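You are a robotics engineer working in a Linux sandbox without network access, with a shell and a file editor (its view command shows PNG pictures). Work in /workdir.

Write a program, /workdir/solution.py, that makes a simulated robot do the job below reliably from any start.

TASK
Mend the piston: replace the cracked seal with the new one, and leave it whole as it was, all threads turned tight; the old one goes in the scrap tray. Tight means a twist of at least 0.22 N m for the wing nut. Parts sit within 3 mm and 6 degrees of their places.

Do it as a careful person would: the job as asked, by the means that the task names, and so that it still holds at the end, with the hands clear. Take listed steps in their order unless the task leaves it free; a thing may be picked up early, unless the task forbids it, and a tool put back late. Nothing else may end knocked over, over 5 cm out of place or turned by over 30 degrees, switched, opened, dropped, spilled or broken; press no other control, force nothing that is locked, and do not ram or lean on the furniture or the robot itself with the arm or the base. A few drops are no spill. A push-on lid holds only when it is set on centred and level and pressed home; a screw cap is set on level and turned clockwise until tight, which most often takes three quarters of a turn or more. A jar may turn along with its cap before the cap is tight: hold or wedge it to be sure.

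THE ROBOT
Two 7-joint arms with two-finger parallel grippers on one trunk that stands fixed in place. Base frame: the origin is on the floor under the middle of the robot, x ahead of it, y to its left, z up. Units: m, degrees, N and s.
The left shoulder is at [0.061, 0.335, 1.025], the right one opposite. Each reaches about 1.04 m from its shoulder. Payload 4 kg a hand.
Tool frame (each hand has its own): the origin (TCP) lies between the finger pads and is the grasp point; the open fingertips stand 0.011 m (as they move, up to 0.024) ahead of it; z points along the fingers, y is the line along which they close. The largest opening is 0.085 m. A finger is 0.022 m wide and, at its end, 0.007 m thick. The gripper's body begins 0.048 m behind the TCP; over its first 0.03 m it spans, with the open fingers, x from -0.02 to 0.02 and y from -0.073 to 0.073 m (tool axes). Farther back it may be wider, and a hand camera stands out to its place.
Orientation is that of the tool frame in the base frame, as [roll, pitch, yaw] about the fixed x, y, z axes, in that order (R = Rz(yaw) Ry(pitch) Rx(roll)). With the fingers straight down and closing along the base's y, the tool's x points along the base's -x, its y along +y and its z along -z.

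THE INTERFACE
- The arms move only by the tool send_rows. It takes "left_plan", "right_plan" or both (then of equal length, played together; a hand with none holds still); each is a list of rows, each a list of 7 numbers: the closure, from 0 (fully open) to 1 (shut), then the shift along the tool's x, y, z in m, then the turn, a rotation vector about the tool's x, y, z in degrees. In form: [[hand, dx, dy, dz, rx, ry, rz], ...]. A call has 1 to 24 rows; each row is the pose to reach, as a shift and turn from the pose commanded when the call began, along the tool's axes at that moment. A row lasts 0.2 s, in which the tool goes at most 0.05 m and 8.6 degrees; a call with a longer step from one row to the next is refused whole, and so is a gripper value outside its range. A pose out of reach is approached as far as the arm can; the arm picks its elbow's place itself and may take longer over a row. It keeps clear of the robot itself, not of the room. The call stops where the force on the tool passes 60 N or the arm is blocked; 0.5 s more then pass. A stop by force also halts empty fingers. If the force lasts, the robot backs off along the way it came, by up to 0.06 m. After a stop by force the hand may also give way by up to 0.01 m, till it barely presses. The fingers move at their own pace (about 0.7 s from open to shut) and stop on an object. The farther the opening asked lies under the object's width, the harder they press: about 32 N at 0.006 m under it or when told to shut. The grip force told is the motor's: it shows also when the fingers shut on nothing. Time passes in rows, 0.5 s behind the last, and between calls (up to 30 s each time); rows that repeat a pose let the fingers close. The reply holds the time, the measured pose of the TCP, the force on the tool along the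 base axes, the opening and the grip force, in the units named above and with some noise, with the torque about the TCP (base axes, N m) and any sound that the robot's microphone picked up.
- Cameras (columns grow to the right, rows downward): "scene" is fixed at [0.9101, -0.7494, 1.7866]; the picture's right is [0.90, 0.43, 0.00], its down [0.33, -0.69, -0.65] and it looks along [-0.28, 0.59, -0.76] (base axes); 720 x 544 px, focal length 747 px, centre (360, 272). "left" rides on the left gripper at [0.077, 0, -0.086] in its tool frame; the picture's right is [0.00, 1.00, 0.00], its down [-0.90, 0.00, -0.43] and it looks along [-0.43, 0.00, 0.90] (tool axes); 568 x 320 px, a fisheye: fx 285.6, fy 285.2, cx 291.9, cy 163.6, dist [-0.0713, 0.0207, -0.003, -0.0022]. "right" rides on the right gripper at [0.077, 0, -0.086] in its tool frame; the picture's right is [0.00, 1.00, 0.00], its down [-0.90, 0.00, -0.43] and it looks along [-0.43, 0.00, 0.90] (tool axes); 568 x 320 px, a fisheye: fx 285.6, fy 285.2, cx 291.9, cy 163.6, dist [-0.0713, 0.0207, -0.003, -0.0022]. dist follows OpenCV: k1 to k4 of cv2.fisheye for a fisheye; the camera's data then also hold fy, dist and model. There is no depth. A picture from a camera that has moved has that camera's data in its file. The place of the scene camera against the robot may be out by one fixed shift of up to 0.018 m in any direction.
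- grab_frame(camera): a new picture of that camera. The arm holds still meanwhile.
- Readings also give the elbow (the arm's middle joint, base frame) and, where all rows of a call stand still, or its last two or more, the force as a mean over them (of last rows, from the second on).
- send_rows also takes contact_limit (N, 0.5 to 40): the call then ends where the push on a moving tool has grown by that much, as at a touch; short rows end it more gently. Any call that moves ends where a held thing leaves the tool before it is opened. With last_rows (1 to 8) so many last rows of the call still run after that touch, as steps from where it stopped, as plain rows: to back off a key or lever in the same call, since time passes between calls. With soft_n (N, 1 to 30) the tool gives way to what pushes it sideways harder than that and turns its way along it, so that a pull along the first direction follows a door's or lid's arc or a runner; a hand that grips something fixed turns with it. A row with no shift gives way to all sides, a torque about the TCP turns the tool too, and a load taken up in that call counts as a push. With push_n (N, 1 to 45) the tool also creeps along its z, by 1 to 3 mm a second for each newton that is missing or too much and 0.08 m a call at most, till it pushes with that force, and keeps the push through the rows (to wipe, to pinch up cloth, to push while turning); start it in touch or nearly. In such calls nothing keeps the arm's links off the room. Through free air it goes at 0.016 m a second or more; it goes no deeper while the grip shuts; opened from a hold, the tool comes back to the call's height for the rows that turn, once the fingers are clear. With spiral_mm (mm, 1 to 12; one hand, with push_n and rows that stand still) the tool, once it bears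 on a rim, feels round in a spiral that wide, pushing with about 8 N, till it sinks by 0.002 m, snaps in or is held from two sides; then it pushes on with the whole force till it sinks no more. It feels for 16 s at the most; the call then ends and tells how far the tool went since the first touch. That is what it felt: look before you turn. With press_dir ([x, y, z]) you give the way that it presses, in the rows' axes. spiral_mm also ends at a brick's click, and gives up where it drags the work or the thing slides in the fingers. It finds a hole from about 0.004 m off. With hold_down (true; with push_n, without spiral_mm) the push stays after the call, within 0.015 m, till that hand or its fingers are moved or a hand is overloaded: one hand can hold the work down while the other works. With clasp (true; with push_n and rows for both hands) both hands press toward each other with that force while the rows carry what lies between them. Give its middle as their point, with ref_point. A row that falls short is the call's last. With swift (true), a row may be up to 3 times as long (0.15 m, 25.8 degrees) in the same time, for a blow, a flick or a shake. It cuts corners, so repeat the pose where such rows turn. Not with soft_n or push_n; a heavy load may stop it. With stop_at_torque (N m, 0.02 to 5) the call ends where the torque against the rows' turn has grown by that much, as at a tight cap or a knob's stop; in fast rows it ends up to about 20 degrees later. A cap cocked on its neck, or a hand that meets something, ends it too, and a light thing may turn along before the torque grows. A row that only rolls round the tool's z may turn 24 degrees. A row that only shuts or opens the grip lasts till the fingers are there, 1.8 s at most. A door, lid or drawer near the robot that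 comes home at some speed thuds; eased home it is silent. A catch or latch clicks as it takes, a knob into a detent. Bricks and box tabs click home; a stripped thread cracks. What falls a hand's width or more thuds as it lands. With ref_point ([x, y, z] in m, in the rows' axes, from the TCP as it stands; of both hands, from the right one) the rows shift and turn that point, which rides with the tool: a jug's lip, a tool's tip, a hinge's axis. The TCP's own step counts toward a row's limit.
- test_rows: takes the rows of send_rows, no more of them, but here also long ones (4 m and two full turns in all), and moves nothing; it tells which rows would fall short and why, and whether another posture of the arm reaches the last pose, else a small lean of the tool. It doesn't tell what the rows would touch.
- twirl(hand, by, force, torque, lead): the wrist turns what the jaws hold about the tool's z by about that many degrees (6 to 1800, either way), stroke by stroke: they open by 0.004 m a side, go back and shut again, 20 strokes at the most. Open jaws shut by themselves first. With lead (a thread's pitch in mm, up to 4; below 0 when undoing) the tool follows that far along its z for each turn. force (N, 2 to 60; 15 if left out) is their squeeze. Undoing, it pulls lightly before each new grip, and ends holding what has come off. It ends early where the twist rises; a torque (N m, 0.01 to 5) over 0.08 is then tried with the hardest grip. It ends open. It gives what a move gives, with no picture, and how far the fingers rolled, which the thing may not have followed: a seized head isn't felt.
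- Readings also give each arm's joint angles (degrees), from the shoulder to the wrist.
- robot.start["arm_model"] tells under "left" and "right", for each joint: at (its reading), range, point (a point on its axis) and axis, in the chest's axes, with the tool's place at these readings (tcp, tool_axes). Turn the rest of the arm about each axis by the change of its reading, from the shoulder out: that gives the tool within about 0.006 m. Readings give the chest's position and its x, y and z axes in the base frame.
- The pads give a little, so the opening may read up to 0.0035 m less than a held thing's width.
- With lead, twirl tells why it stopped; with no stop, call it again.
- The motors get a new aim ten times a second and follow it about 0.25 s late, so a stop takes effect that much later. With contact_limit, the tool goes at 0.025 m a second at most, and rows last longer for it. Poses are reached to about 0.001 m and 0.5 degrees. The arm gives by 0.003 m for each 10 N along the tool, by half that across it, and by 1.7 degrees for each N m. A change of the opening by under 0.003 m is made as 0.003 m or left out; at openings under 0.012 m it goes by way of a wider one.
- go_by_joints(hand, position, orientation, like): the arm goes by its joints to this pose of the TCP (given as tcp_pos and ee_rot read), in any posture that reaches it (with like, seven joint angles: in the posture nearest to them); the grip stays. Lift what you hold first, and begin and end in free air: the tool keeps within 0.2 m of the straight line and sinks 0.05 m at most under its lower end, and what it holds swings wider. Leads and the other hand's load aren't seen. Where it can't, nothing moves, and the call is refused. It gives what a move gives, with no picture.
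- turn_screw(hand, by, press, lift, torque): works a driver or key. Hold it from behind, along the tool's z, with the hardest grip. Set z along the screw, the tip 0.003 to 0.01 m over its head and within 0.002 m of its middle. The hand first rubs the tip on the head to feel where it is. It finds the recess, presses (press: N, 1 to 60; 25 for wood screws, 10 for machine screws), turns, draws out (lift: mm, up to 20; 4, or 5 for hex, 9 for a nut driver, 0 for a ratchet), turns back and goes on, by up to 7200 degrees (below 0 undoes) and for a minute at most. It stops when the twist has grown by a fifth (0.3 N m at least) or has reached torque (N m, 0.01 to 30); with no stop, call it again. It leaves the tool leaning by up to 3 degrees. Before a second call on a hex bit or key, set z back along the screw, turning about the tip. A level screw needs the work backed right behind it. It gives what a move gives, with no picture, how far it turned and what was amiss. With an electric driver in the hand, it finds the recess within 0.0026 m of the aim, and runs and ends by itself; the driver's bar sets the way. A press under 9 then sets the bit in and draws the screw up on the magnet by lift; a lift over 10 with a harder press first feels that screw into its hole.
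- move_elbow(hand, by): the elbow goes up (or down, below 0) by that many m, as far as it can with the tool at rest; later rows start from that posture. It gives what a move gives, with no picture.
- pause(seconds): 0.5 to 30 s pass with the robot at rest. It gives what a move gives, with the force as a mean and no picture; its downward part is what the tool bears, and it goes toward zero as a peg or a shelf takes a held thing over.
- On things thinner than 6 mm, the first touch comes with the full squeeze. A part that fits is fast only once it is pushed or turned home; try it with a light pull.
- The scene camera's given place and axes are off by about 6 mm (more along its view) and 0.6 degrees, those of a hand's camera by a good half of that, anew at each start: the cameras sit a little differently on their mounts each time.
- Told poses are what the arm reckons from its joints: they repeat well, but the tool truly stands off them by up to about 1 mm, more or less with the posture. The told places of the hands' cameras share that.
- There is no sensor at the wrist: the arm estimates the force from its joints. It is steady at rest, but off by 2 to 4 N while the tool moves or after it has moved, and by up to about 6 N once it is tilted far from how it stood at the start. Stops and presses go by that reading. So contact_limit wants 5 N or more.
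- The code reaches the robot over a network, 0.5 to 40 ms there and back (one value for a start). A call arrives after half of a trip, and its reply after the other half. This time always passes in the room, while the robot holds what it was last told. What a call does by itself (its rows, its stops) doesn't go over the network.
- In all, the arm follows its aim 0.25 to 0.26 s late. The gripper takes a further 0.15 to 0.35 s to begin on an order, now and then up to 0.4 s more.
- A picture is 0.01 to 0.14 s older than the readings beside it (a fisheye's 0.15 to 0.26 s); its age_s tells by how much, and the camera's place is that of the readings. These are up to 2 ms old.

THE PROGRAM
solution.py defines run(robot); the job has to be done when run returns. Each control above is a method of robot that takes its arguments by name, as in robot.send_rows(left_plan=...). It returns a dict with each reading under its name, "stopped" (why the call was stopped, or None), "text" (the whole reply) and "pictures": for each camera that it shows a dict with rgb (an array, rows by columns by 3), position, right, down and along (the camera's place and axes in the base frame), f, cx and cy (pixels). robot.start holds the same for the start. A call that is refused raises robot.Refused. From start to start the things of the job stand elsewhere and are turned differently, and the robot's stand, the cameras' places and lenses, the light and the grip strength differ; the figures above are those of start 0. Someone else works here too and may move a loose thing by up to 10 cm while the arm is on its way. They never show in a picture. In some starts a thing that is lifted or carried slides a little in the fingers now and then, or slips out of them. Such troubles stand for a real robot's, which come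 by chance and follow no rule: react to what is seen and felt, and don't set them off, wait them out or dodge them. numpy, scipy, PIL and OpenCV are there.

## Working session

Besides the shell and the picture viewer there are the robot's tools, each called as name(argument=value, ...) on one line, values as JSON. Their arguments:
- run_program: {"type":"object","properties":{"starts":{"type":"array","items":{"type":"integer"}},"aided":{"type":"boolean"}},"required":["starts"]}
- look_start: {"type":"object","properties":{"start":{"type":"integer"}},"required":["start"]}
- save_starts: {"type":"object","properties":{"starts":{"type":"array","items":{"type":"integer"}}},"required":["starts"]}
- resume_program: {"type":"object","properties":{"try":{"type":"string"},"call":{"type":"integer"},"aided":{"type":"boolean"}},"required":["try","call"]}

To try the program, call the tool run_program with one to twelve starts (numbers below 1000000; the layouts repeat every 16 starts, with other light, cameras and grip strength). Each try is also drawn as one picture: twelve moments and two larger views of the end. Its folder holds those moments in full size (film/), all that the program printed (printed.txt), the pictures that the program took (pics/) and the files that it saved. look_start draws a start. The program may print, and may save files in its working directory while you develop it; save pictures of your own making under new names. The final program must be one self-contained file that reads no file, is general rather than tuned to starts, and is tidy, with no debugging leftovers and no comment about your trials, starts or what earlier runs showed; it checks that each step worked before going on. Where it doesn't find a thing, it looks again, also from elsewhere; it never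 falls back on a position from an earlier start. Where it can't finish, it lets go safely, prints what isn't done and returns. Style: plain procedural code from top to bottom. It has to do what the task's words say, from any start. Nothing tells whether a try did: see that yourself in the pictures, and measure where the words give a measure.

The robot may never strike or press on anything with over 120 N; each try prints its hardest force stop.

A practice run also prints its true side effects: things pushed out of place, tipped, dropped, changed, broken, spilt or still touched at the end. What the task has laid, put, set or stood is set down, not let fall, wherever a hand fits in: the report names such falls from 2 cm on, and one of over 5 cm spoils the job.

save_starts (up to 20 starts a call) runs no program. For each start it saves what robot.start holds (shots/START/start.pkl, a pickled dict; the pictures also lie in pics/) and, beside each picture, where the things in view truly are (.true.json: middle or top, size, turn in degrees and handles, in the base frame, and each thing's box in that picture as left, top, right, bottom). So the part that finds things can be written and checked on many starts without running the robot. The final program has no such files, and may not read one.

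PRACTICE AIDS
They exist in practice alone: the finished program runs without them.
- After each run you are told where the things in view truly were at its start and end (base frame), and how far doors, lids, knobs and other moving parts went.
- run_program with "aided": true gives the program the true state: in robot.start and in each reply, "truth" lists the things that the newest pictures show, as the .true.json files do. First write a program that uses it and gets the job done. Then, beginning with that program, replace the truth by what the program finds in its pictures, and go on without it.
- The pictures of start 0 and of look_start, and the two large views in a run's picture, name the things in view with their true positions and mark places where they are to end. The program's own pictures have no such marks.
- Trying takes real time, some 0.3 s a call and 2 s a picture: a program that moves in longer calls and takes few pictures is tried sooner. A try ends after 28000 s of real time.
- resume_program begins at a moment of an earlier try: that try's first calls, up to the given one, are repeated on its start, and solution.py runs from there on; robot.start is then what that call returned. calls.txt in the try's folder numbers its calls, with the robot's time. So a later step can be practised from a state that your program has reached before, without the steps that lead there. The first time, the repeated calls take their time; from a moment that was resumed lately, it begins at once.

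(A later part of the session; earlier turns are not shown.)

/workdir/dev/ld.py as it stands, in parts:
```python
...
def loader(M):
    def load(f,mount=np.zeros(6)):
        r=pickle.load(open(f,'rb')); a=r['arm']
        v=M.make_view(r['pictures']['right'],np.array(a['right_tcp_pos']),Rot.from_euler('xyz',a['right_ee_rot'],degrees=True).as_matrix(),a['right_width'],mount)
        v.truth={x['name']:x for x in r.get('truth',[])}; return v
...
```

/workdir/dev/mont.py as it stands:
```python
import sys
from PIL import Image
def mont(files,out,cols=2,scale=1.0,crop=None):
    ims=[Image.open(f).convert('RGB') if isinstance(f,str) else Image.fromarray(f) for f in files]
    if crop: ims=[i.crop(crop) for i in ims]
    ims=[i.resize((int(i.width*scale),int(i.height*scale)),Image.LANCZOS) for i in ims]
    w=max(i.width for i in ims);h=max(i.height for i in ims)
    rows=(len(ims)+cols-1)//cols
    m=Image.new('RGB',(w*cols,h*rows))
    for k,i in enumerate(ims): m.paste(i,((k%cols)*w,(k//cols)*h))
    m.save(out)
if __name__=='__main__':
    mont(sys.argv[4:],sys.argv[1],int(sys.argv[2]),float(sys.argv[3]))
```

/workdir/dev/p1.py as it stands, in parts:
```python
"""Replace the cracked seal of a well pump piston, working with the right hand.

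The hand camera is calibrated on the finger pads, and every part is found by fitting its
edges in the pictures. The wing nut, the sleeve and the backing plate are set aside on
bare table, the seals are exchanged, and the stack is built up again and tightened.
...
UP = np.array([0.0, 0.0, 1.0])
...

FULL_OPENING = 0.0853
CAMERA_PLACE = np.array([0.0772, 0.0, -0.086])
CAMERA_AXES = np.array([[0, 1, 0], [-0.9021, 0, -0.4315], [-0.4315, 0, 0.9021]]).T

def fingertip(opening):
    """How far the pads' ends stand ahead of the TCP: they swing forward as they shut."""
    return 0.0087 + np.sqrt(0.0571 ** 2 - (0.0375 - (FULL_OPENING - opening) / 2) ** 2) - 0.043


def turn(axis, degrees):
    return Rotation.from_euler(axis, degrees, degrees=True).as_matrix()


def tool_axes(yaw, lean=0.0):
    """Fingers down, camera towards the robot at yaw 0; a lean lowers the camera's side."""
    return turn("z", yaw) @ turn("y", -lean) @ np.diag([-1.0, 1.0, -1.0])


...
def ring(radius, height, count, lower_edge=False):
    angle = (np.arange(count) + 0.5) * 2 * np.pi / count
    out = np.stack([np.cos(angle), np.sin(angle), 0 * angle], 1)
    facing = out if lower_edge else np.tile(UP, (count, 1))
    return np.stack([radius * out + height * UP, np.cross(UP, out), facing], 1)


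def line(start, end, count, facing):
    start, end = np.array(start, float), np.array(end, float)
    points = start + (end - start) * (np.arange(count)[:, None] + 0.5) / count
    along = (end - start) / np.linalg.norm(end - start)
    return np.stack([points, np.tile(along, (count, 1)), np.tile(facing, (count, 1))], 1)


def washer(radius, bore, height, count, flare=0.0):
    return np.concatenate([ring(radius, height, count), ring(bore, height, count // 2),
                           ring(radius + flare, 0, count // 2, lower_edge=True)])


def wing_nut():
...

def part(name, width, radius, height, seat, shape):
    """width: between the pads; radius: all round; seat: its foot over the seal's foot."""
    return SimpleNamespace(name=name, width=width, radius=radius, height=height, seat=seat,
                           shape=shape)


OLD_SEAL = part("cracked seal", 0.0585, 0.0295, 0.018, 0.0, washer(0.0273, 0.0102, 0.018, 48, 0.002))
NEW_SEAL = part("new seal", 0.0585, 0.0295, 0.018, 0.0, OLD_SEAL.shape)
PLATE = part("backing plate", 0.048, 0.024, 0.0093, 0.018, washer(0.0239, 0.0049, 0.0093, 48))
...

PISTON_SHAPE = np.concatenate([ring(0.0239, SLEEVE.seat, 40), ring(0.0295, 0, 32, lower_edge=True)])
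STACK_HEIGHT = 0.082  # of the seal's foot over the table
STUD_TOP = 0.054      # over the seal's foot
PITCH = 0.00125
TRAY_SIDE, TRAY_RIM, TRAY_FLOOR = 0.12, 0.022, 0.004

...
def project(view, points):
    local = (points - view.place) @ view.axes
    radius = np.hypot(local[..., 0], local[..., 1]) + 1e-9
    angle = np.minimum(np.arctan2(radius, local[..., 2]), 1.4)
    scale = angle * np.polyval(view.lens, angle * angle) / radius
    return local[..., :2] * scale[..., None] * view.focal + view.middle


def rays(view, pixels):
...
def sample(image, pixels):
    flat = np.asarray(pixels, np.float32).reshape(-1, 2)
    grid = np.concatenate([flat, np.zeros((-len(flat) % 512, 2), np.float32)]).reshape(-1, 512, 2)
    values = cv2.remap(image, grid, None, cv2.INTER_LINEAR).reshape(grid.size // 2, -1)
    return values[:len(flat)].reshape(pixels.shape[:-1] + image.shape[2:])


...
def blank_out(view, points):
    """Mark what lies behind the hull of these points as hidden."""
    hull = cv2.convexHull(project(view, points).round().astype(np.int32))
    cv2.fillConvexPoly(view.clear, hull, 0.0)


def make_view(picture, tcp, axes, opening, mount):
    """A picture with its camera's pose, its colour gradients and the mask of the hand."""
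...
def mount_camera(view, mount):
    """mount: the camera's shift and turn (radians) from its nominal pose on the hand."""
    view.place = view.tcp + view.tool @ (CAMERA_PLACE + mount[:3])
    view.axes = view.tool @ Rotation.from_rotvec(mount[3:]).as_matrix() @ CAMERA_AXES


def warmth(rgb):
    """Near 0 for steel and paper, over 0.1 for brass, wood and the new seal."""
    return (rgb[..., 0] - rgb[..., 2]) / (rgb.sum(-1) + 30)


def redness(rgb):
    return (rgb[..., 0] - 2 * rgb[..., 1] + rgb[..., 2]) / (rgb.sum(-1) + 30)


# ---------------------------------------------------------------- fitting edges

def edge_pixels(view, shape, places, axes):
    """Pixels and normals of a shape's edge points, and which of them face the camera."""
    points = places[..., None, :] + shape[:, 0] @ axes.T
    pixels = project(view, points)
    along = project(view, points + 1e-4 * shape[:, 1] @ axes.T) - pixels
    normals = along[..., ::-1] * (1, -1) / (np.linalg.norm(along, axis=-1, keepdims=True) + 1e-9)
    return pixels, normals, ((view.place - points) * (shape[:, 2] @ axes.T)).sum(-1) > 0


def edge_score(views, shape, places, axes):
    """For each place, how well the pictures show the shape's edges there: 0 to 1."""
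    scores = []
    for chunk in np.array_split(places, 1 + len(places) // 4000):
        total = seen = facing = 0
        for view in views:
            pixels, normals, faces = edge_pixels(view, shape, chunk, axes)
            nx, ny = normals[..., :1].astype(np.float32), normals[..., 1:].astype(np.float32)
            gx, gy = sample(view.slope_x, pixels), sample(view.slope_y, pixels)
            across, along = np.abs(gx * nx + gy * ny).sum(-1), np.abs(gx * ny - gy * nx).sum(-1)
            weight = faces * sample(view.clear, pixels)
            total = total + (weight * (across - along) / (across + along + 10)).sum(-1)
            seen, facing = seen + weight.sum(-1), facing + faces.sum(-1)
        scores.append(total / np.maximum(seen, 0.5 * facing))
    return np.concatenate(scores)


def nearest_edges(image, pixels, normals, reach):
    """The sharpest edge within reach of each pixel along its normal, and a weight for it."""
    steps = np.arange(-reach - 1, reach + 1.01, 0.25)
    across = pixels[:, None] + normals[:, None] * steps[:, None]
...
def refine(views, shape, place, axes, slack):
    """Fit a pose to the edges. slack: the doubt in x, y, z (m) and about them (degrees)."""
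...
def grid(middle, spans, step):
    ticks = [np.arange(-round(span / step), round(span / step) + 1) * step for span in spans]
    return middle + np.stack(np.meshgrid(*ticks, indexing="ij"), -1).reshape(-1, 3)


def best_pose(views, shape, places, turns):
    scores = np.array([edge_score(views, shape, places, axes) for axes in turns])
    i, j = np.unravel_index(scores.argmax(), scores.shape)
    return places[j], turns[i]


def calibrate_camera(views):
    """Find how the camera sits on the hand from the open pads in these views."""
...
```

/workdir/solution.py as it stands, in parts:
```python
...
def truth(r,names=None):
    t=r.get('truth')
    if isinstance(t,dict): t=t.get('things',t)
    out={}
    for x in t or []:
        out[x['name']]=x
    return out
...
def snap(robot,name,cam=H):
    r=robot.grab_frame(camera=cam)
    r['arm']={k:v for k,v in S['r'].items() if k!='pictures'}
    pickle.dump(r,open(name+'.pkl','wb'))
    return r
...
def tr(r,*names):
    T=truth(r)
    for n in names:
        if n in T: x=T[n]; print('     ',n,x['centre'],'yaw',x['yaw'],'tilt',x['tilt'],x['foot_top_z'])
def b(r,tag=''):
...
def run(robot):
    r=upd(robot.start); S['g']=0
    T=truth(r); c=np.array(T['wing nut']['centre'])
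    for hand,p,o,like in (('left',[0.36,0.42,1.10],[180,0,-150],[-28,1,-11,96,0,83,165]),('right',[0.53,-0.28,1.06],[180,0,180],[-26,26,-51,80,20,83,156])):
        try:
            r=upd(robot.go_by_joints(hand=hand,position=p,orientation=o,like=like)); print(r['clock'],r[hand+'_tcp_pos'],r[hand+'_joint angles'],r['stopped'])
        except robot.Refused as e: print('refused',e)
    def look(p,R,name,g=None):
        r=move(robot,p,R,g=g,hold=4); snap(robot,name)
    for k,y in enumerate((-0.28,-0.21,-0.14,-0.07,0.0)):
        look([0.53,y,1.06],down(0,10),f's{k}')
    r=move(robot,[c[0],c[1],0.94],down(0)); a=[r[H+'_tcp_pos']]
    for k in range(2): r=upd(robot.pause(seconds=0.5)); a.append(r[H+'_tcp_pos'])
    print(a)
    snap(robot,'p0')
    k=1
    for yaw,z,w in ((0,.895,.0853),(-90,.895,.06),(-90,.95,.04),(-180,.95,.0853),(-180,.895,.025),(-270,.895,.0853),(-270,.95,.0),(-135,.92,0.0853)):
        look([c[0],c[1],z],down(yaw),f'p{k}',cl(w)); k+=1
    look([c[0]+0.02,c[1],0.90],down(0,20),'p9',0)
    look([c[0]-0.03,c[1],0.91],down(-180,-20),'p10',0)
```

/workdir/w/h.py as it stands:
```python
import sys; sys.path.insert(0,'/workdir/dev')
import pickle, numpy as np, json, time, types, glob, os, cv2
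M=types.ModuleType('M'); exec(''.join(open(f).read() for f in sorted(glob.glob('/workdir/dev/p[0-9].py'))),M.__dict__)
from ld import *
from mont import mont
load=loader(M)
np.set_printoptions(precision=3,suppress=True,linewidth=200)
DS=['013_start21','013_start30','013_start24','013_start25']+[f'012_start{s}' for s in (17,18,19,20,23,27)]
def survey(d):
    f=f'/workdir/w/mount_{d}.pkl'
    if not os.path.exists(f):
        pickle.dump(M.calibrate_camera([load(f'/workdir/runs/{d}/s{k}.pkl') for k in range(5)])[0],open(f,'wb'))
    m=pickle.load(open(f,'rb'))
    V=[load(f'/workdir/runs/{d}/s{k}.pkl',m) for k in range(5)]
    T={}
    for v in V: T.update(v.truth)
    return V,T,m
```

```bash
cd /workdir/dev; python3 - <<'E'
s=open('p1.py').read()
a=s.index('def part(name'); b=s.index('PISTON_SHAPE')
s=s[:a]+'''def warmth(rgb):
    return (rgb[..., 0] - rgb[..., 2]) / (rgb.sum(-1) + 30)


def redness(rgb):
    return (rgb[..., 0] - 2 * rgb[..., 1] + rgb[..., 2]) / (rgb.sum(-1) + 30)


def is_red(rgb):
    return redness(rgb) > 0.06


def is_tan(rgb):
    return (warmth(rgb) > 0.08) & (redness(rgb) < 0.05)


def is_brass(rgb):
    return (warmth(rgb) > 0.15) & (redness(rgb) < -0.02)


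def is_steel(rgb):
    return warmth(rgb) < 0.15


def is_dark(rgb):
    return (rgb.mean(-1) < 0.7 * np.percentile(rgb.mean(-1), 75)) & (warmth(rgb) < 0.2)


def make_part(name, width, radius, height, seat, shape, colour, face):
    """width: between the pads; seat: its foot over the seal's; face: a ring of its colour."""
    return SimpleNamespace(name=name, width=width, radius=radius, height=height, seat=seat,
                           shape=shape, colour=colour, face=ring(*face, 8)[:, 0])


SEAL_SHAPE = washer(0.0273, 0.0102, 0.018, 48, flare=0.002)
OLD_SEAL = make_part("cracked seal", 0.0585, 0.0295, 0.018, 0.0, SEAL_SHAPE, is_dark, (0.019, 0.018))
NEW_SEAL = make_part("new seal", 0.0585, 0.0295, 0.018, 0.0, SEAL_SHAPE, is_tan, (0.019, 0.018))
PLATE = make_part("backing plate", 0.048, 0.024, 0.0093, 0.018, washer(0.0239, 0.0049, 0.0093, 48),
                  is_brass, (0.018, 0.0093))
SLEEVE = make_part("spacer sleeve", 0.024, 0.012, 0.012, 0.0273, washer(0.0118, 0.005, 0.012, 36),
                   is_steel, (0.0085, 0.012))
NUT = make_part("wing nut", 0.0165, 0.021, 0.023, 0.0393, wing_nut(), is_brass, (0.006, 0.0135))

'''+s[b:]
a=s.index('def warmth(rgb):\n    """Near'); b=s.index('# ---------------------------------------------------------------- fitting edges')
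s=s[:a]+s[b:]
s=s.replace('''PITCH = 0.00125
''','''PITCH, THREAD = 0.00125, 0.008
TIGHT = 0.5           # N m as read; the reading is rough, and 0.22 is the least asked
''')
s=s.replace('''FULL_OPENING = 0.0853
''','''FULL_OPENING = 0.0853
SHOULDER = np.array([0.061, -0.335, 1.025])
''')
open('p1.py','w').write(s)
E
cat > p2.py <<'E'


# ---------------------------------------------------------------- finding things

def on_level(view, pixels, height):
    directions = rays(view, pixels)
    return view.place + directions * (height - view.place[2]) / np.minimum(directions[..., 2:], -0.01)


def share(views, points, colour):
    """In what share of the views that show them these points have the colour; 0.5 if unseen."""
    total = seen = 0
    for view in views:
        pixels = project(view, points)
        clear = sample(view.clear, pixels)
        total = total + clear * (sample(np.float32(colour(view.smooth)), pixels) - 0.5)
        seen = seen + clear
    return 0.5 + total / np.maximum(seen, 0.4 * len(views))


def find_piston(views):
    """The foot of the seal: a brass disc over a dark band, with the edges of both."""
    places = grid(np.array([0.7, -0.1, 0.8]), (0.3, 0.4, 0.15), 0.006)
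    places = places[share(views, places + SLEEVE.seat * UP,
                          lambda rgb: cv2.blur(np.float32(is_brass(rgb)), (25, 25)) > 0.3) > 0.75]
    if len(places) == 0:
        return None
    band = ring(0.028, 0.009, 12)[:, 0]
    band = band[band[:, :2] @ (views[len(views) // 2].place - places.mean(0))[:2] > 0]
    merit = (share(views, places[:, None] + PLATE.face + PLATE.seat * UP, is_brass).mean(1)
             * share(views, places[:, None] + band, is_dark).mean(1))
    places = places[np.argsort(-merit)[:200], None] + grid(np.zeros(3), (0.002,) * 3, 0.002)
    return fit_piston(views, places.reshape(-1, 3))


def fit_piston(views, places):
    place, axes = best_pose(views, PISTON_SHAPE, places, [np.eye(3)])
    place, axes = refine(views, PISTON_SHAPE, place, axes, (0.003,) * 3 + (0,) * 3)
    return place if edge_score(views, PISTON_SHAPE, place[None], axes)[0] > 0.25 else None


def square(side, height):
    ticks = np.linspace(-0.35, 0.35, 5)[:, None] * (side, 0, 0) + (0, side / 2, height)
    return np.concatenate([ticks @ turn("z", yaw).T for yaw in range(0, 360, 90)])


def find_tray(views, middle, span):
    """The pose of a square that is red just inside its rim and not red just outside."""
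    def merit(places, yaw):
        inside, outside = [
            share(views, places[:, None] + square(TRAY_SIDE + edge, TRAY_RIM) @ turn("z", yaw).T, is_red)
            for edge in (-0.008, 0.012)]
        return (inside - outside).mean(1)

    places, yaws = grid(middle, (span, span, 0), 0.008), np.arange(0, 90, 10)
    places = places[share(views, places[:, None] + square(0.07, TRAY_RIM), is_red).mean(1) > 0.55]
    if len(places) == 0:
        return None
    for _ in range(2):
        merits = np.array([merit(places, yaw) for yaw in yaws])
        i, j = np.unravel_index(merits.argmax(), merits.shape)
        pose = places[j], turn("z", yaws[i])
        places, yaws = grid(places[j], (0.008, 0.008, 0), 0.002), yaws[i] + np.arange(-6, 7, 2)
    return pose if merits.max() > 0.45 else None


def find_part(views, part, places, turns, slack):
    """The pose among these at which a part's colour and edges fit best, if they do fit."""
    places = places[share(views, places[:, None] + part.face @ turns[len(turns) // 2].T,
                          part.colour).mean(1) > 0.6]
    if len(places) == 0:
        return None
    place, axes = refine(views, part.shape, *best_pose(views, part.shape, places, turns), slack)
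    score = edge_score(views, part.shape, place[None], axes)[0]
    return (place, axes) if score > (0.15 if part is NUT else 0.25) else None


def find_standing(views, part, places):
    turns = [turn("z", yaw) for yaw in range(0, 180, 9 if part is NUT else 180)]
    return find_part(views, part, places, turns, (0.003, 0.003, 0.0003, 0, 0, 10 * (part is NUT)))


def standardised(patches):
    patches = patches - patches.mean(-1, keepdims=True)
    return patches / (np.linalg.norm(patches, axis=-1, keepdims=True) + 3)


def surface_points(views, table):
    """Textured points that neighbouring views agree on; the floor is marked at table height."""
    heights = np.r_[np.linspace(-0.05, table - 0.03, 30), np.arange(table - 0.02, table + 0.33, 0.004)]
    patch = grid(np.zeros(3), (4, 4, 0), 2)[:, :2]
    greys = [view.smooth.mean(-1) for view in views]
    points = []
    for k, view in enumerate(views):
        busy = cv2.blur(np.abs(view.slope_x).mean(-1), (5, 5)) * cv2.erode(view.clear, np.ones((11, 11)))
        pixels = np.argwhere(busy[::6, ::6].T > 3) * 6.0
        trials = np.stack([on_level(view, pixels, height) for height in heights], 1)
        own = standardised(sample(greys[k], pixels[:, None] + patch))
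        total = seen = 0
        for j in set(range(len(views))) & {k - 2, k - 1, k + 1, k + 2}:
            there = project(views[j], trials)
            clear = sample(views[j].clear, there)
            other = standardised(sample(greys[j], there[:, :, None] + patch))
            total, seen = total + clear * (own[:, None] * other).sum(-1), seen + clear
        match = total / np.maximum(seen, 2)
        best = match.argmax(1)
        rival = np.where(np.abs(np.arange(len(heights)) - best[:, None]) > 4, match, 0).max(1)
        sure = match.max(1) > np.maximum(0.85, rival + 0.1)
        points.append(on_level(view, pixels[sure], np.maximum(heights[best[sure], None], table)))
    points = np.concatenate(points)
    return points[cKDTree(points).query_ball_point(points, 0.015, return_length=True) > 3]


def board_points(points, table):
    """The whole face of the leaflet's stand: the plane through most of the high points."""
    high = points[points[:, 2] > table + 0.03]
    if len(high) < 30:
        return high
    triples = high[np.random.default_rng(0).integers(len(high), size=(200, 3))]
    normals = np.cross(triples[:, 1] - triples[:, 0], triples[:, 2] - triples[:, 0])
    near = (np.abs(((high[:, None] - triples[:, 0]) * normals).sum(-1))
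            < 0.005 * np.linalg.norm(normals, axis=1))
    face = high[near[:, near.sum(0).argmax()]]
    middle = face.mean(0)
    normal = np.linalg.svd(face - middle, full_matrices=False)[2][2]
    across = np.cross(UP, normal) / np.hypot(*normal[:2])
    rising = np.cross(normal, across) / max(np.hypot(*normal[:2]), 0.3)
    spread = (face - middle) @ across
    filled = [middle + side * across + (height - middle[2]) * rising
              for side in np.arange(spread.min() - 0.03, spread.max() + 0.04, 0.01)
              for height in np.arange(table, table + 0.28, 0.01)]
    return np.concatenate([high, filled])
E
cat > p3.py <<'E'


# ---------------------------------------------------------------- moving

class Trouble(Exception):
    """A step did not work out."""


def note(job, reply):
    job.tcp = np.array(reply["right_tcp_pos"])
    job.axes = Rotation.from_euler("xyz", reply["right_ee_rot"], degrees=True).as_matrix()
    job.opening = reply["right_width"]
    job.twist = reply["right_moment"][2]
    job.stopped = reply["stopped"]


def row(opening, shift=(0, 0, 0), rotation=(0, 0, 0)):
    return [float(v) for v in (np.clip(1 - opening / FULL_OPENING, 0, 1), *shift, *rotation)]


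def send(job, rows, **options):
    note(job, job.robot.send_rows(right_plan=rows, **options))
    job.asked = FULL_OPENING * (1 - rows[-1][0])
    if job.held and abs(job.opening - job.held.part.width) > 0.005:
        name, job.held = job.held.part.name, None
        raise Trouble(f"the {name} is not in the fingers")


def bearing(place):
    """The direction of a place from the shoulder."""
    return np.degrees(np.arctan2(place[1] - SHOULDER[1], place[0] - SHOULDER[0]))


def yaw_of(tcp, axes):
    """The tool's yaw, counted within the one turn that the wrist has at this place."""
    lowest = bearing(tcp) - 342.5
    return (np.degrees(np.arctan2(-axes[0, 1], axes[1, 1])) - lowest) % 360 + lowest


def move(job, tcp, axes=None, opening=None, step=0.04, **options):
    """Go in a straight line. Returns whether the hand got there without a stop."""
    axes = job.axes if axes is None else axes
    opening = job.asked if opening is None else opening
    for _ in range(5):
        spin = yaw_of(tcp, axes) - yaw_of(job.tcp, job.axes)
        tilt = Rotation.from_matrix(job.axes.T @ turn("z", -spin) @ axes).as_rotvec()
        shift = job.axes.T @ (tcp - job.tcp)
        count = 1 + int(max(np.linalg.norm(shift) / step,
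                            (abs(spin) + np.degrees(np.linalg.norm(tilt))) / 8))
        rows = []
        for done in np.arange(1, min(count, 21) + 1) / count:
            rotation = (Rotation.from_matrix(job.axes.T @ turn("z", done * spin) @ job.axes)
                        * Rotation.from_rotvec(done * tilt))
            rows.append(row(opening, done * shift, rotation.as_rotvec(degrees=True)))
        send(job, rows, **options)
        if job.stopped:
            return False
        if count <= 21:
            break
    return (np.linalg.norm(tcp - job.tcp) < 0.004
            and Rotation.from_matrix(job.axes.T @ axes).magnitude() < np.radians(3))


def go(job, tcp, axes=None, opening=None, **options):
    if not move(job, tcp, axes, opening, **options):
        raise Trouble(f"the hand did not get to its place ({job.stopped or 'out of reach'})")


def at_height(place, height):
    return np.array([place[0], place[1], height])


def rise(job):
    if job.tcp[2] < job.cruise - 0.002:
        go(job, at_height(job.tcp, job.cruise), step=0.02)


def hover(job, tcp, axes, opening=None):
    """Cross over the piston's top to above a pose."""
    rise(job)
    go(job, at_height(tcp, max(tcp[2], job.cruise)), axes, opening, step=0.03)


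def lower(job, tcp, axes=None):
    """Go down gently. Returns whether the hand touched something on the way."""
    return not move(job, tcp, axes, step=0.004, contact_limit=6)


def look(job):
    note(job, job.robot.pause(seconds=0.5))
    picture = job.robot.grab_frame(camera="right")["pictures"]["right"]
    return make_view(picture, job.tcp, job.axes, job.opening, job.mount)


# ---------------------------------------------------------------- choosing poses

def hand_spheres(opening):
    """The hand as spheres (x, y, z, radius) in the tool frame; the first six are the fingers."""
    gap, tip = opening / 2, fingertip(opening)
    pairs = [(0, gap + 0.003, tip - 0.008, 0.011), (0, gap + 0.008, tip - 0.026, 0.015),
             (0, gap + 0.012, tip - 0.05, 0.022), (0, 0.05, -0.065, 0.026)]
    return np.array([(x, side * y, z, radius) for x, y, z, radius in pairs for side in (-1, 1)] + [
        (0, 0, -0.075, 0.035), (0, 0, -0.12, 0.048), (0, 0, -0.17, 0.05), (0, 0, -0.23, 0.055),
        (0, 0, -0.3, 0.07), (0.082, 0, -0.098, 0.03), (0.05, 0, -0.125, 0.03), (-0.04, 0, -0.12, 0.03)])


def obstacles(job, part, place):
    """Points on all that the hand must keep clear of while it handles this part here."""
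    points = [job.board]
    if not on_piston(job, place):
        for radius, heights in ((0.05, (-0.062, -0.042)), (0.03, (-0.02, 0, 0.018)), (0.021, (0.04, 0.06))):
            points += [job.piston + ring(radius, height, 24)[:, 0] for height in heights]
    if job.tray:
        points += [job.tray[0] + square(TRAY_SIDE, TRAY_RIM) @ job.tray[1].T]
    for other in (NEW_SEAL, OLD_SEAL, PLATE, SLEEVE, NUT):
        pose = job.poses.get(other.name)
        if other is not part and pose and not on_piston(job, pose[0]):
            points += [pose[0] + ring(other.radius, other.height, 16)[:, 0]]
    return cKDTree(np.concatenate(points))


def on_piston(job, place):
    return np.linalg.norm((place - job.piston)[:2]) < 0.012


def easiest(job, part, place, choices):
    """Of these (tcp, axes), the one in reach with the most room and the least lean and turn."""
    around = obstacles(job, part, place)
    spheres = hand_spheres(part.width + 0.014)
    best, lowest = None, np.inf
    for tcp, axes in choices:
        yaw = yaw_of(tcp, axes)
        wrists = np.array([tcp, at_height(tcp, job.cruise)]) - 0.31 * axes[:, 2]
        if np.linalg.norm(wrists - SHOULDER, axis=1).max() > 0.722 or not -315 < yaw - bearing(tcp) < -5:
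            continue
        middles = tcp + spheres[:, :3] @ axes.T
        room = min((around.query(middles)[0] - spheres[:, 3]).min(),
                   (middles[6:, 2] - spheres[6:, 3]).min() - job.table)
        lean = np.degrees(np.arccos(min(-axes[2, 2], 1.0)))
        cost = (-200 * min(room, 0.02) + lean / (10 if axes[2, 0] < 0 else 16)
                + abs(yaw - yaw_of(job.tcp, job.axes)) / 250)
        if room > 0 and cost < lowest:
            best, lowest = (tcp, axes), cost
    return best


def grip_place(part, place, axes):
    """The TCP with which the pads' lowest corner stands just over the part's foot."""
    slope = axes[2, 0]
    lead = np.clip(0.018 * slope, -0.006, 0.006)
    end = place + (0.002 + 0.011 * abs(slope) - lead * slope) * UP + lead * axes[:, 0]
    return end - fingertip(part.width) * axes[:, 2]


def plan_grip(job, part):
    place, axes = job.poses[part.name]
    first = np.degrees(np.arctan2(axes[1, 0], axes[0, 0])) if part is NUT else job.home_yaw
    turns = [tool_axes(first + yaw, lean) for yaw in range(0, 360, 180 if part is NUT else 15)
             for lean in (0, -8, 8, -16, 16, -24, 24, -32, -40, -48)]
    pose = easiest(job, part, place, [(grip_place(part, place, axes), axes) for axes in turns])
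    if pose is None:
        raise Trouble(f"the hand can't get at the {part.name}")
    return pose


def carrying_pose(job, place, axes):
    """The tool pose near these axes that stands the held part upright with its foot at place."""
    axis = axes @ job.held.axes[:, 2]
    axes = Rotation.from_rotvec(np.cross(axis, UP)).as_matrix() @ axes
    return place - axes @ job.held.place, axes


def plan_release(job, place):
    choices = [carrying_pose(job, place, turn("z", yaw) @ job.axes) for yaw in range(0, 360, 15)]
    return easiest(job, job.held.part, place, choices)


def free_places(job):
    """Bare places on the table near the piston, the best first."""
    places = grid(at_height(job.piston, job.table), (0.2, 0.2, 0), 0.01)
    around = obstacles(job, job.held.part, places[0]).data
    room = cKDTree(np.concatenate([job.marks, around])[:, :2]).query(places[:, :2])[0]
    away = np.linalg.norm((places - job.piston)[:, :2], axis=1)
    order = np.argsort(0.2 * away - np.minimum(room, 0.07))
    return [places[k] for k in order if room[k] > 0.04 and away[k] < 0.2]
E
cat > p4.py <<'E'


# ---------------------------------------------------------------- looking around

def sweep(job, x, height):
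    views = []
    for y in (-0.28, -0.21, -0.14, -0.07, 0.0):
        go(job, np.array([x, y, height]), tool_axes(0, 10), FULL_OPENING)
        views.append(look(job))
    return views


def take_stock(job, views):
    """Note the leaflet, the tray and whatever else is not bare table."""
    job.marks = surface_points(views, job.table)
    apart = np.linalg.norm((job.marks - job.piston)[:, :2], axis=1) > 0.06
    job.board = board_points(job.marks[apart], job.table)
    job.tray = find_tray(views, at_height(job.piston, job.table), 0.45)


def search(job, views, part):
    """Look for a part all over the table, in the tray and on the piston."""
    places = grid(at_height(job.piston, job.table), (0.36, 0.36, 0), 0.0025)
    places = places[np.linalg.norm((places - job.piston)[:, :2], axis=1) > 0.04]
    job.poses[part.name] = find_standing(views, part, places)
    return job.poses[part.name]


def look_for(job, part):
    """Survey the table again, from one place after another, until the part is found."""
    rise(job)
    for x, height in SURVEYS:
        views = sweep(job, x, height)
        take_stock(job, views)
        if search(job, views, part):
            return
    raise Trouble(f"the {part.name} was not found")


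def survey(job):
    """Park the left arm, calibrate the camera and find the things of the job."""
    job.robot.go_by_joints(hand="left", position=[0.36, 0.42, 1.1], orientation=[180, 0, -150],
                           like=[-28, 1, -11, 96, 0, 83, 165])
    note(job, job.robot.go_by_joints(hand="right", position=[0.53, -0.28, 1.06], orientation=[180, 0, 180],
                                     like=[-26, 26, -51, 80, 20, 83, 156]))
    for x, height in SURVEYS:
        views = sweep(job, x, height)
        job.mount, score = calibrate_camera(views)
        for view in views:
            mount_camera(view, job.mount)
        job.piston = find_piston(views) if score > 0.4 else None
        if job.piston is not None:
            break
    else:
        raise Trouble("the piston was not found")
    job.table = job.piston[2] - STACK_HEIGHT
    job.cruise = job.piston[2] + 0.11
    job.home_yaw = bearing(job.piston) - 25
    take_stock(job, views)
    search(job, views, NEW_SEAL)


def measure_piston(job):
    """Close views from three sides give the piston's axis and height and the nut's wings."""
    views = []
    for yaw in (0, -90, -180):
        go(job, job.piston + 0.1 * UP, tool_axes(job.home_yaw + yaw))
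        views.append(look(job))
    piston = fit_piston(views, grid(job.piston, (0.008,) * 3, 0.001))
    if piston is None:
        raise Trouble("the piston was not seen from close by")
    job.piston, job.table = piston, piston[2] - STACK_HEIGHT
    for part in (OLD_SEAL, PLATE, SLEEVE):
        job.poses[part.name] = piston + part.seat * UP, np.eye(3)
    job.poses[NUT.name] = find_standing(views, NUT, grid(piston + NUT.seat * UP, (0.001,) * 3, 0.001))
    if job.poses[NUT.name] is None:
        raise Trouble("the wing nut was not seen on the piston")


# ---------------------------------------------------------------- taking and putting

def sight(job, part, span):
    """Look whether the part is still within span of where it was, and note its pose."""
    place = job.poses[part.name][0]
    pose = find_standing([look(job)], part, grid(place, (span, span, 0), 0.001 if span < 0.02 else 0.002))
    if pose:
        job.poses[part.name] = at_height(pose[0], place[2]), pose[1]
    return pose


def hold(job, part):
    """Shut the fingers on a part at its noted pose."""
    place, axes = job.poses[part.name]
    job.held = SimpleNamespace(part=part, place=job.axes.T @ (place - job.tcp), axes=job.axes.T @ axes)
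    job.held.place[1] = 0
    send(job, [row(part.width - 0.012)])


def let_go(job):
    part, job.held = job.held.part, None
    send(job, [row(part.width + 0.012)])


def pick_up(job, part):
    if not job.poses.get(part.name):
        look_for(job, part)
    for _ in range(3):
        planned = job.poses[part.name][0]
        tcp, axes = plan_grip(job, part)
        hover(job, tcp, axes, part.width + 0.014)
        if tcp[2] + 0.055 < job.cruise - 0.01:
            go(job, tcp + 0.055 * UP, step=0.03)
        if not (sight(job, part, 0.012) or sight(job, part, 0.12)):
            raise Trouble(f"the {part.name} is no longer where it was")
        if np.linalg.norm(job.poses[part.name][0] - planned) < 0.012:
            break
    tcp, axes = plan_grip(job, part)
    go(job, at_height(tcp, job.tcp[2]), axes)
    if lower(job, tcp, axes) and job.tcp[2] > tcp[2] + 0.003:
        raise Trouble(f"the fingers met something over the {part.name}")
    hold(job, part)
    go(job, job.tcp + 0.012 * UP, step=0.004)
    rise(job)


def check_grip(job):
    """See how the part lies in the fingers now, as it may have slid."""
    held, view = job.held, look(job)
    places = grid(job.tcp + job.axes @ held.place - 0.002 * UP, (0.005, 0.005, 0.006), 0.001)
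    places = places[np.abs((places - job.tcp) @ job.axes[:, 1]) < 0.0015]
    turns = [job.axes @ turn("y", tilt) @ held.axes @ turn("z", yaw)
             for tilt in (-12, -6, 0, 6, 12) for yaw in (range(-24, 25, 8) if held.part is NUT else [0])]
    pose = find_part([view], held.part, places, turns, (0.002,) * 3 + (2, 2, 5 * (held.part is NUT)))
    if pose:
        held.place, held.axes = job.axes.T @ (pose[0] - job.tcp), job.axes.T @ pose[1]
    return view


def foot(job):
    return job.tcp + job.axes @ job.held.place


def set_down(job, place):
    """Stand the held part at this place and see that it stays there."""
    part = job.held.part
    tcp, axes = carrying_pose(job, place, job.axes)
    go(job, tcp + 0.02 * UP, axes, step=0.02)
    if not lower(job, tcp - 0.005 * UP, axes) or foot(job)[2] > place[2] + 0.008:
        job.marks = np.concatenate([job.marks, [place]])
        raise Trouble(f"there is no level ground for the {part.name} here")
    job.poses[part.name] = place, job.axes @ job.held.axes
    let_go(job)
    go(job, job.tcp + 0.055 * UP, step=0.02)
    if not sight(job, part, 0.012):
        raise Trouble(f"the {part.name} did not stay where it was put")


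def set_aside(job):
    for place in free_places(job):
        pose = plan_release(job, place)
        if pose:
            hover(job, *pose)
            check_grip(job)
            return set_down(job, place)
    raise Trouble("there is no room on the table")


def scrap(job):
    for _ in range(4):
        planned = job.tray[0]
        pose = plan_release(job, planned + TRAY_FLOOR * UP)
        if pose is None:
            raise Trouble("the hand can't get at the scrap tray")
        hover(job, *pose)
        view = check_grip(job)
        blank_out(view, foot(job) + np.concatenate([ring(0.033, z, 12)[:, 0] for z in (0, 0.02)]))
        job.tray = find_tray([view], planned, 0.14)
        if job.tray is None:
            raise Trouble("the scrap tray is no longer where it was")
        if np.linalg.norm(job.tray[0] - planned) < 0.015:
            return set_down(job, job.tray[0] + TRAY_FLOOR * UP)
    raise Trouble("the scrap tray does not stay put")


def put_on_stud(job):
    """Lower the held part over the stud till it sits on the one below, or the nut on the thread."""
    part = job.held.part
    seat = job.piston + (part.seat + THREAD * (part is NUT)) * UP
    pose = plan_release(job, seat)
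    if pose is None:
        raise Trouble(f"the hand can't bring the {part.name} to the piston")
    hover(job, *pose)
    for _ in range(3):
        check_grip(job)
        tcp, axes = carrying_pose(job, seat, job.axes)
        go(job, tcp + (STUD_TOP + 0.006 - (seat - job.piston)[2]) * UP, axes, step=0.01)
        lower(job, tcp - 0.005 * UP, axes)
        if foot(job)[2] > seat[2] + 0.0025:
            check_grip(job)
        if foot(job)[2] > seat[2] + 0.0025:
            send(job, [row(job.asked)] * 3, push_n=8, spiral_mm=4, press_dir=list(job.axes.T @ -UP))
            lower(job, at_height(job.tcp, tcp[2] - 0.005))
        if foot(job)[2] < seat[2] + 0.0025:
            break
        rise(job)
    else:
        raise Trouble(f"the {part.name} does not go onto the stud")
    job.poses[part.name] = seat, job.axes @ job.held.axes
    let_go(job)
    rise(job)
    if not sight(job, part, 0.003):
        raise Trouble(f"the {part.name} does not sit on the piston")


def carry(job, part, put):
    """Take a part and put it away with put; after a mishap, find it and try again."""
    for _ in range(4):
        try:
            if not job.held:
                pick_up(job, part)
            return put(job)
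        except Trouble as trouble:
            print(f"Trying again: {trouble}.")
            rise(job)
            if job.held and put is not set_aside:
                set_aside(job)
            if not job.held:
                look_for(job, part)
    raise Trouble(f"the {part.name} could not be put in its place")


# ---------------------------------------------------------------- the wing nut

def roll_rows(opening, degrees, sink=0.0):
    """Rows that turn the hand clockwise about the stud."""
    count = 1 + int(abs(degrees) / 23)
    return [row(opening, (0, 0, sink * k / count), (0, 0, degrees * k / count)) for k in range(1, count + 1)]


def grip_nut(job, height):
    """Take the nut across its hub, with its foot at this height over its seat."""
    place, axes = job.piston + (NUT.seat + height) * UP, job.poses[NUT.name][1]
    yaw = job.home_yaw - (job.home_yaw - np.degrees(np.arctan2(axes[1, 0], axes[0, 0]))) % 180
    tcp = grip_place(NUT, place, tool_axes(yaw))
    go(job, tcp + 0.03 * UP, tool_axes(yaw), 0.054)
    if lower(job, tcp, tool_axes(yaw)):
        raise Trouble("the fingers met something beside the wing nut")
    send(job, [row(0)])
    return yaw


def regrip_nut(job, degrees):
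    """Let the nut go, swing the hand back and take the nut again."""
    back = roll_rows(0.054, degrees)
    send(job, [row(0.054)] + back + back[-1:] + [row(0, rotation=(0, 0, degrees))])
    if job.stopped or abs(job.opening - NUT.width) > 0.005:
        raise Trouble("the fingers lost the wing nut")


def unscrew_nut(job):
    """Turn the nut off in half turns, and lift it once the piston stays behind."""
    yaw = grip_nut(job, 0)
    turned = job.home_yaw - yaw
    send(job, roll_rows(0, -turned, -PITCH * turned / 360))
    while turned < 360 * (THREAD / PITCH + 4):
        regrip_nut(job, 180)
        send(job, roll_rows(0, -180, -PITCH / 2 * (turned < 360 * THREAD / PITCH)))
        turned += 180
        if turned > 360 * THREAD / PITCH + 120:
            send(job, [row(0, (0, 0, -0.002 * k)) for k in range(1, 5)])
            plate = fit_piston([look(job)], grid(job.piston + 0.003 * UP, (0.001, 0.001, 0.007), 0.001))
            if plate is not None and plate[2] < job.piston[2] + 0.003:
                job.poses[NUT.name] = (job.piston + (NUT.seat + THREAD + 0.008) * UP,
                                       turn("z", job.home_yaw))
                return hold(job, NUT)
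            send(job, [row(0, (0, 0, 0.002 * k)) for k in range(1, 5)])
    raise Trouble("the wing nut does not come off")


def tighten(job):
    """Turn on in small steps. Returns whether the twist rose to tight."""
    readings = []
    for step in range(22):
        send(job, roll_rows(0, 4) * 4)
        readings.append(job.twist)
        if step > 0 and np.mean(readings[-2:]) > TIGHT:
            return True
        if step > 5 and np.mean(readings[-4:]) < 0.15:
            break
    return False


def screw_nut(job):
    """Run the nut down in half turns and tighten it."""
    yaw = grip_nut(job, THREAD)
    end, sunk = job.home_yaw - 180, 0.0
    for _ in range(22):
        sink = min(PITCH * (yaw - end) / 360, THREAD - sunk)
        send(job, roll_rows(0, yaw - end, sink), stop_at_torque=0.3)
        sunk += sink
        if job.stopped and tighten(job):
            send(job, [row(0.054)])
            return rise(job)
        yaw = yaw_of(job.tcp, job.axes)
        if yaw < end + 20:
            regrip_nut(job, -180)
            yaw += 180
    raise Trouble("the wing nut does not take the thread")


# ---------------------------------------------------------------- the job

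def mend(job):
    survey(job)
    measure_piston(job)
    unscrew_nut(job)
    for part in (NUT, SLEEVE, PLATE):
        carry(job, part, set_aside)
    carry(job, OLD_SEAL, scrap)
    for part in (NEW_SEAL, PLATE, SLEEVE, NUT):
        carry(job, part, put_on_stud)
    screw_nut(job)


SURVEYS = ((0.53, 1.06), (0.6, 1.04), (0.45, 1.08))


def run(robot):
    job = SimpleNamespace(robot=robot, mount=np.zeros(6), asked=FULL_OPENING, held=None, poses={},
                          tray=None, cruise=0.0)
    note(job, robot.start)
    try:
        mend(job)
        print("The piston has its new seal, and the cracked one lies in the scrap tray.")
    except (Trouble, robot.Refused) as trouble:
        print(f"Not done: {trouble}.")
    rise(job)
    go(job, np.array([0.53, -0.2, 1.06]), tool_axes(0), FULL_OPENING)
E
cat > wrap.py <<'E'


# ======== DEV WRAPPER (not part of the final program) ========
import pickle as _pk, time as _tm, traceback as _tb
_D = SimpleNamespace(n=0, t0=_tm.time(), last=None, truth={}, pics=0, log=open("log.txt", "w"), clock=0)
def _log(*a):
    print(f"{_D.n:3d} {_D.clock:6.1f}", *a, file=_D.log, flush=True)
def _mm(v): return np.round(np.asarray(v) * 1000, 1).tolist()
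class _Robot:
    def __init__(s, r): s.r = r; s.start = r.start; s.Refused = r.Refused; _D.last = r.start
    def __getattr__(s, name):
        f = getattr(s.r, name)
        def call(**kw):
            _D.n += 1
            if _D.n > 900 or _tm.time() - _D.t0 > 3000: raise SystemError("cap")
            r = f(**kw)
            for t in r.get("truth") or []: _D.truth[t["name"]] = t
            if name == "grab_frame":
                q = dict(r); q["arm"] = {k: v for k, v in _D.last.items() if k not in ("pictures", "truth")}
                q["mount"] = _D.job.mount if hasattr(_D, "job") else np.zeros(6)
                _pk.dump(q, open(f"v{_D.n:03d}.pkl", "wb"))
            elif "right_tcp_pos" in r:
                _D.last = r; _D.clock = r["clock"]
                if name != "pause":
                    ex = [l for l in r["text"].split("\n") if not l.startswith(("left", "right_", "chest", "clock"))]
                    _log(name[:4], {k: v for k, v in kw.items() if k not in ("right_plan", "position", "orientation", "like")} or "", _mm(r["right_tcp_pos"]), r["right_ee_rot"], "w", r["right_width"], "F", r["right_contact_force"], "Mz", r["right_moment"][2], "j7", r["right_joint angles"][6], *[e[:110] for e in ex])
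            return r
        return call
def _true(name):
    t = _D.truth.get(name)
    return (np.array([*t["centre"][:2], t["foot_top_z"][0]]), t["yaw"], t["tilt"]) if t else (np.full(3, np.nan), 0, 0)
def _spy(name, after=None):
    f = globals()[name]
    def g(*a, **k):
        if a and hasattr(a[0], "robot"): _D.job = a[0]
        if not after: _log(">>", name, *[x.name for x in a if hasattr(x, "name")])
        t = _tm.process_time(); r = f(*a, **k)
        if after: after(r, _tm.process_time() - t, *a)
        return r
    globals()[name] = g
def _after_part(r, dt, views, part, *a):
    tr = _true(part.name)
    if r is None: return _log("   find", part.name, "NONE", "true", _mm(tr[0]), tr[1:], f"{dt:.1f}s")
    _log("   find", part.name, _mm(r[0]), "err", _mm(r[0] - tr[0]), "axis", np.round(np.degrees(r[1][:2, 2]), 1).tolist(), "yaw", round(np.degrees(np.arctan2(r[1][1, 0], r[1][0, 0]))), "true", tr[1:], "score", round(edge_score(views, part.shape, r[0][None], r[1])[0], 2), f"{dt:.1f}s")
_spy("find_part", _after_part)
_spy("fit_piston", lambda r, dt, *a: _log("   piston", None if r is None else (_mm(r), _mm(r - _true("backing plate")[0] + 0.018 * UP))))
_spy("find_tray", lambda r, dt, *a: _log("   tray", None if r is None else (_mm(r[0]), _mm(r[0] - _true("scrap tray")[0])), f"{dt:.1f}s"))
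_spy("calibrate_camera", lambda r, dt, *a: _log("   mount", _mm(r[0]), round(r[1], 2)))
for _n in "survey measure_piston unscrew_nut pick_up set_aside scrap put_on_stud screw_nut tighten look_for set_down".split(): _spy(_n)
_print = print
def print(*a, **k):
    _print(*a, **k)
    if "file" not in k: _log("PRINT", *a)
_run = run
def run(robot):
    try: _run(_Robot(robot))
    except Exception: _print(_tb.format_exc()[-1500:]); _log(_tb.format_exc())
    _print("calls", _D.n, "clock", _D.clock, "real", round(_tm.time() - _D.t0))
E
cat > mk.sh <<'E'
#!/bin/bash
cd /workdir/dev
if [ "$1" = final ]; then cat p[0-9].py > ../solution.py; else cat p[0-9].py wrap.py $1 > ../solution.py; fi
python3 -m pyflakes ../solution.py 2>/dev/null; python3 -m py_compile ../solution.py && wc -l ../solution.py
E
chmod +x mk.sh; ./mk.sh
cat > ../w/t.py <<'E'
from h import *
from types import SimpleNamespace as NS
ims=[]
for d in DS:
    V,T,m=survey(d)
    job=NS(poses={},held=None)
    t1=time.time(); p=job.piston=M.find_piston(V); t2=time.time()
    job.table=p[2]-M.STACK_HEIGHT; job.cruise=p[2]+.11; job.home_yaw=M.bearing(p)-25
    M.take_stock(job,V); t3=time.time()
    s=M.search(job,V,M.NEW_SEAL); t4=time.time()
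    job.tcp=p+.11*M.UP; job.axes=M.tool_axes(job.home_yaw)
    g=M.plan_grip(job,M.NEW_SEAL)
    print(d,'piston',np.round((p-foot(T['cracked seal']))*1000,1),'tray',np.round((job.tray[0]-foot(T['scrap tray']))*1000,1),'seal',np.round((s[0]-foot(T['new seal']))*1000,1),round(M.edge_score(V,M.SEAL_SHAPE,s[0][None],s[1])[0],2),np.diff([t1,t2,t3,t4]).round(1),'grip yaw',round(M.yaw_of(*g)),'lean',round(-np.degrees(np.arcsin(g[1][2,0]))))
    U=M.turn('z',-43); im=np.zeros((380,380,3),np.uint8)
    def dot(P,c,r=1):
        for q in (np.atleast_2d(P)-p)@U: cv2.circle(im,(int(190+q[0]*500),int(200-q[1]*500)),r,c,-1)
    dot(job.board,(90,90,90)); dot(job.marks,(0,120,255)); dot(s[0],(255,160,0),15)
    for part in (M.NUT,M.SLEEVE,M.PLATE):
        job.held=NS(part=part,place=np.array([0,0,.024]),axes=job.axes.T)
        for pl in M.free_places(job):
            r=M.plan_release(job,pl)
            if r: break
        job.poses[part.name]=pl,np.eye(3); dot(pl,(0,255,0),int(part.radius*500)); dot(pl+r[1][:,0]*.04,(255,255,255),2)
    dot(s[0]+g[1][:,0]*.06,(255,255,255),2)
    ims.append(im)
mont(ims,'/workdir/w/a.png',4,1)
E
cd ../w; python3 t.py
```

```text
1001 ../solution.py
013_start21 piston [-0.5 -1.3 -3.7] tray [-2.5 -0.3 -3.7] seal [-2.7 -1.2 -3.7] 0.76 [1.9 4.6 1.9] grip yaw -171 lean -24
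013_start30 piston [-0.1 -1.3 -1.1] tray [-2.1 -2.3 -1.1] seal [-0.8 -1.5  0.3] 0.74 [1.6 4.2 1.2] grip yaw -32 lean 8
013_start24 piston [ 1.7  0.3 -0.8] tray [-0.3 -3.7 -0.8] seal [ 1.9 -0.3  0.8] 0.77 [1.9 4.9 1.7] grip yaw -137 lean -24
013_start25 piston [ 0.2  0.4 -1.3] tray [-1.8 -0.6 -1.3] seal [-0.4  0.8 -1.3] 0.75 [1.8 4.2 2. ] grip yaw -6 lean 8
012_start17 piston [ 2.8 -0.6 -0. ] tray [ 2.8 -4.6 -0. ] seal [-0.1 -0.4  4. ] 0.71 [1.7 4.1 1.7] grip yaw -137 lean -32
012_start18 piston [-0.3 -1.9  1.2] tray [ 1.7 -5.9  1.2] seal [ 1.1 -2.2  1.1] 0.7 [1.7 4.3 1.6] grip yaw -6 lean 0
012_start19 piston [ 2.1  0.8 -2.9] tray [ 2.1 -1.2 -2.9] seal [ 0.9  0.9 -2.5] 0.67 [1.7 4.5 1.7] grip yaw -2 lean 0
012_start20 piston [ 3.1  0.  -1.3] tray [ 3.1 -4.  -1.3] seal [ 2.6 -0.8 -0.1] 0.76 [1.6 4.7 1.2] grip yaw -2 lean 0
012_start23 piston [ 2.  -1.5 -0.1] tray [ 2.  -5.5 -0.1] seal [-0.3 -1.2  2.9] 0.75 [1.7 4.1 1.5] grip yaw -2 lean 0
012_start27 piston [ 5.6  0.7 -2.6] tray [ 3.6 -1.3 -2.6] seal [ 5.2 -0.  -2.9] 0.73 [1.6 3.9 1.3] grip yaw 13 lean 8
```

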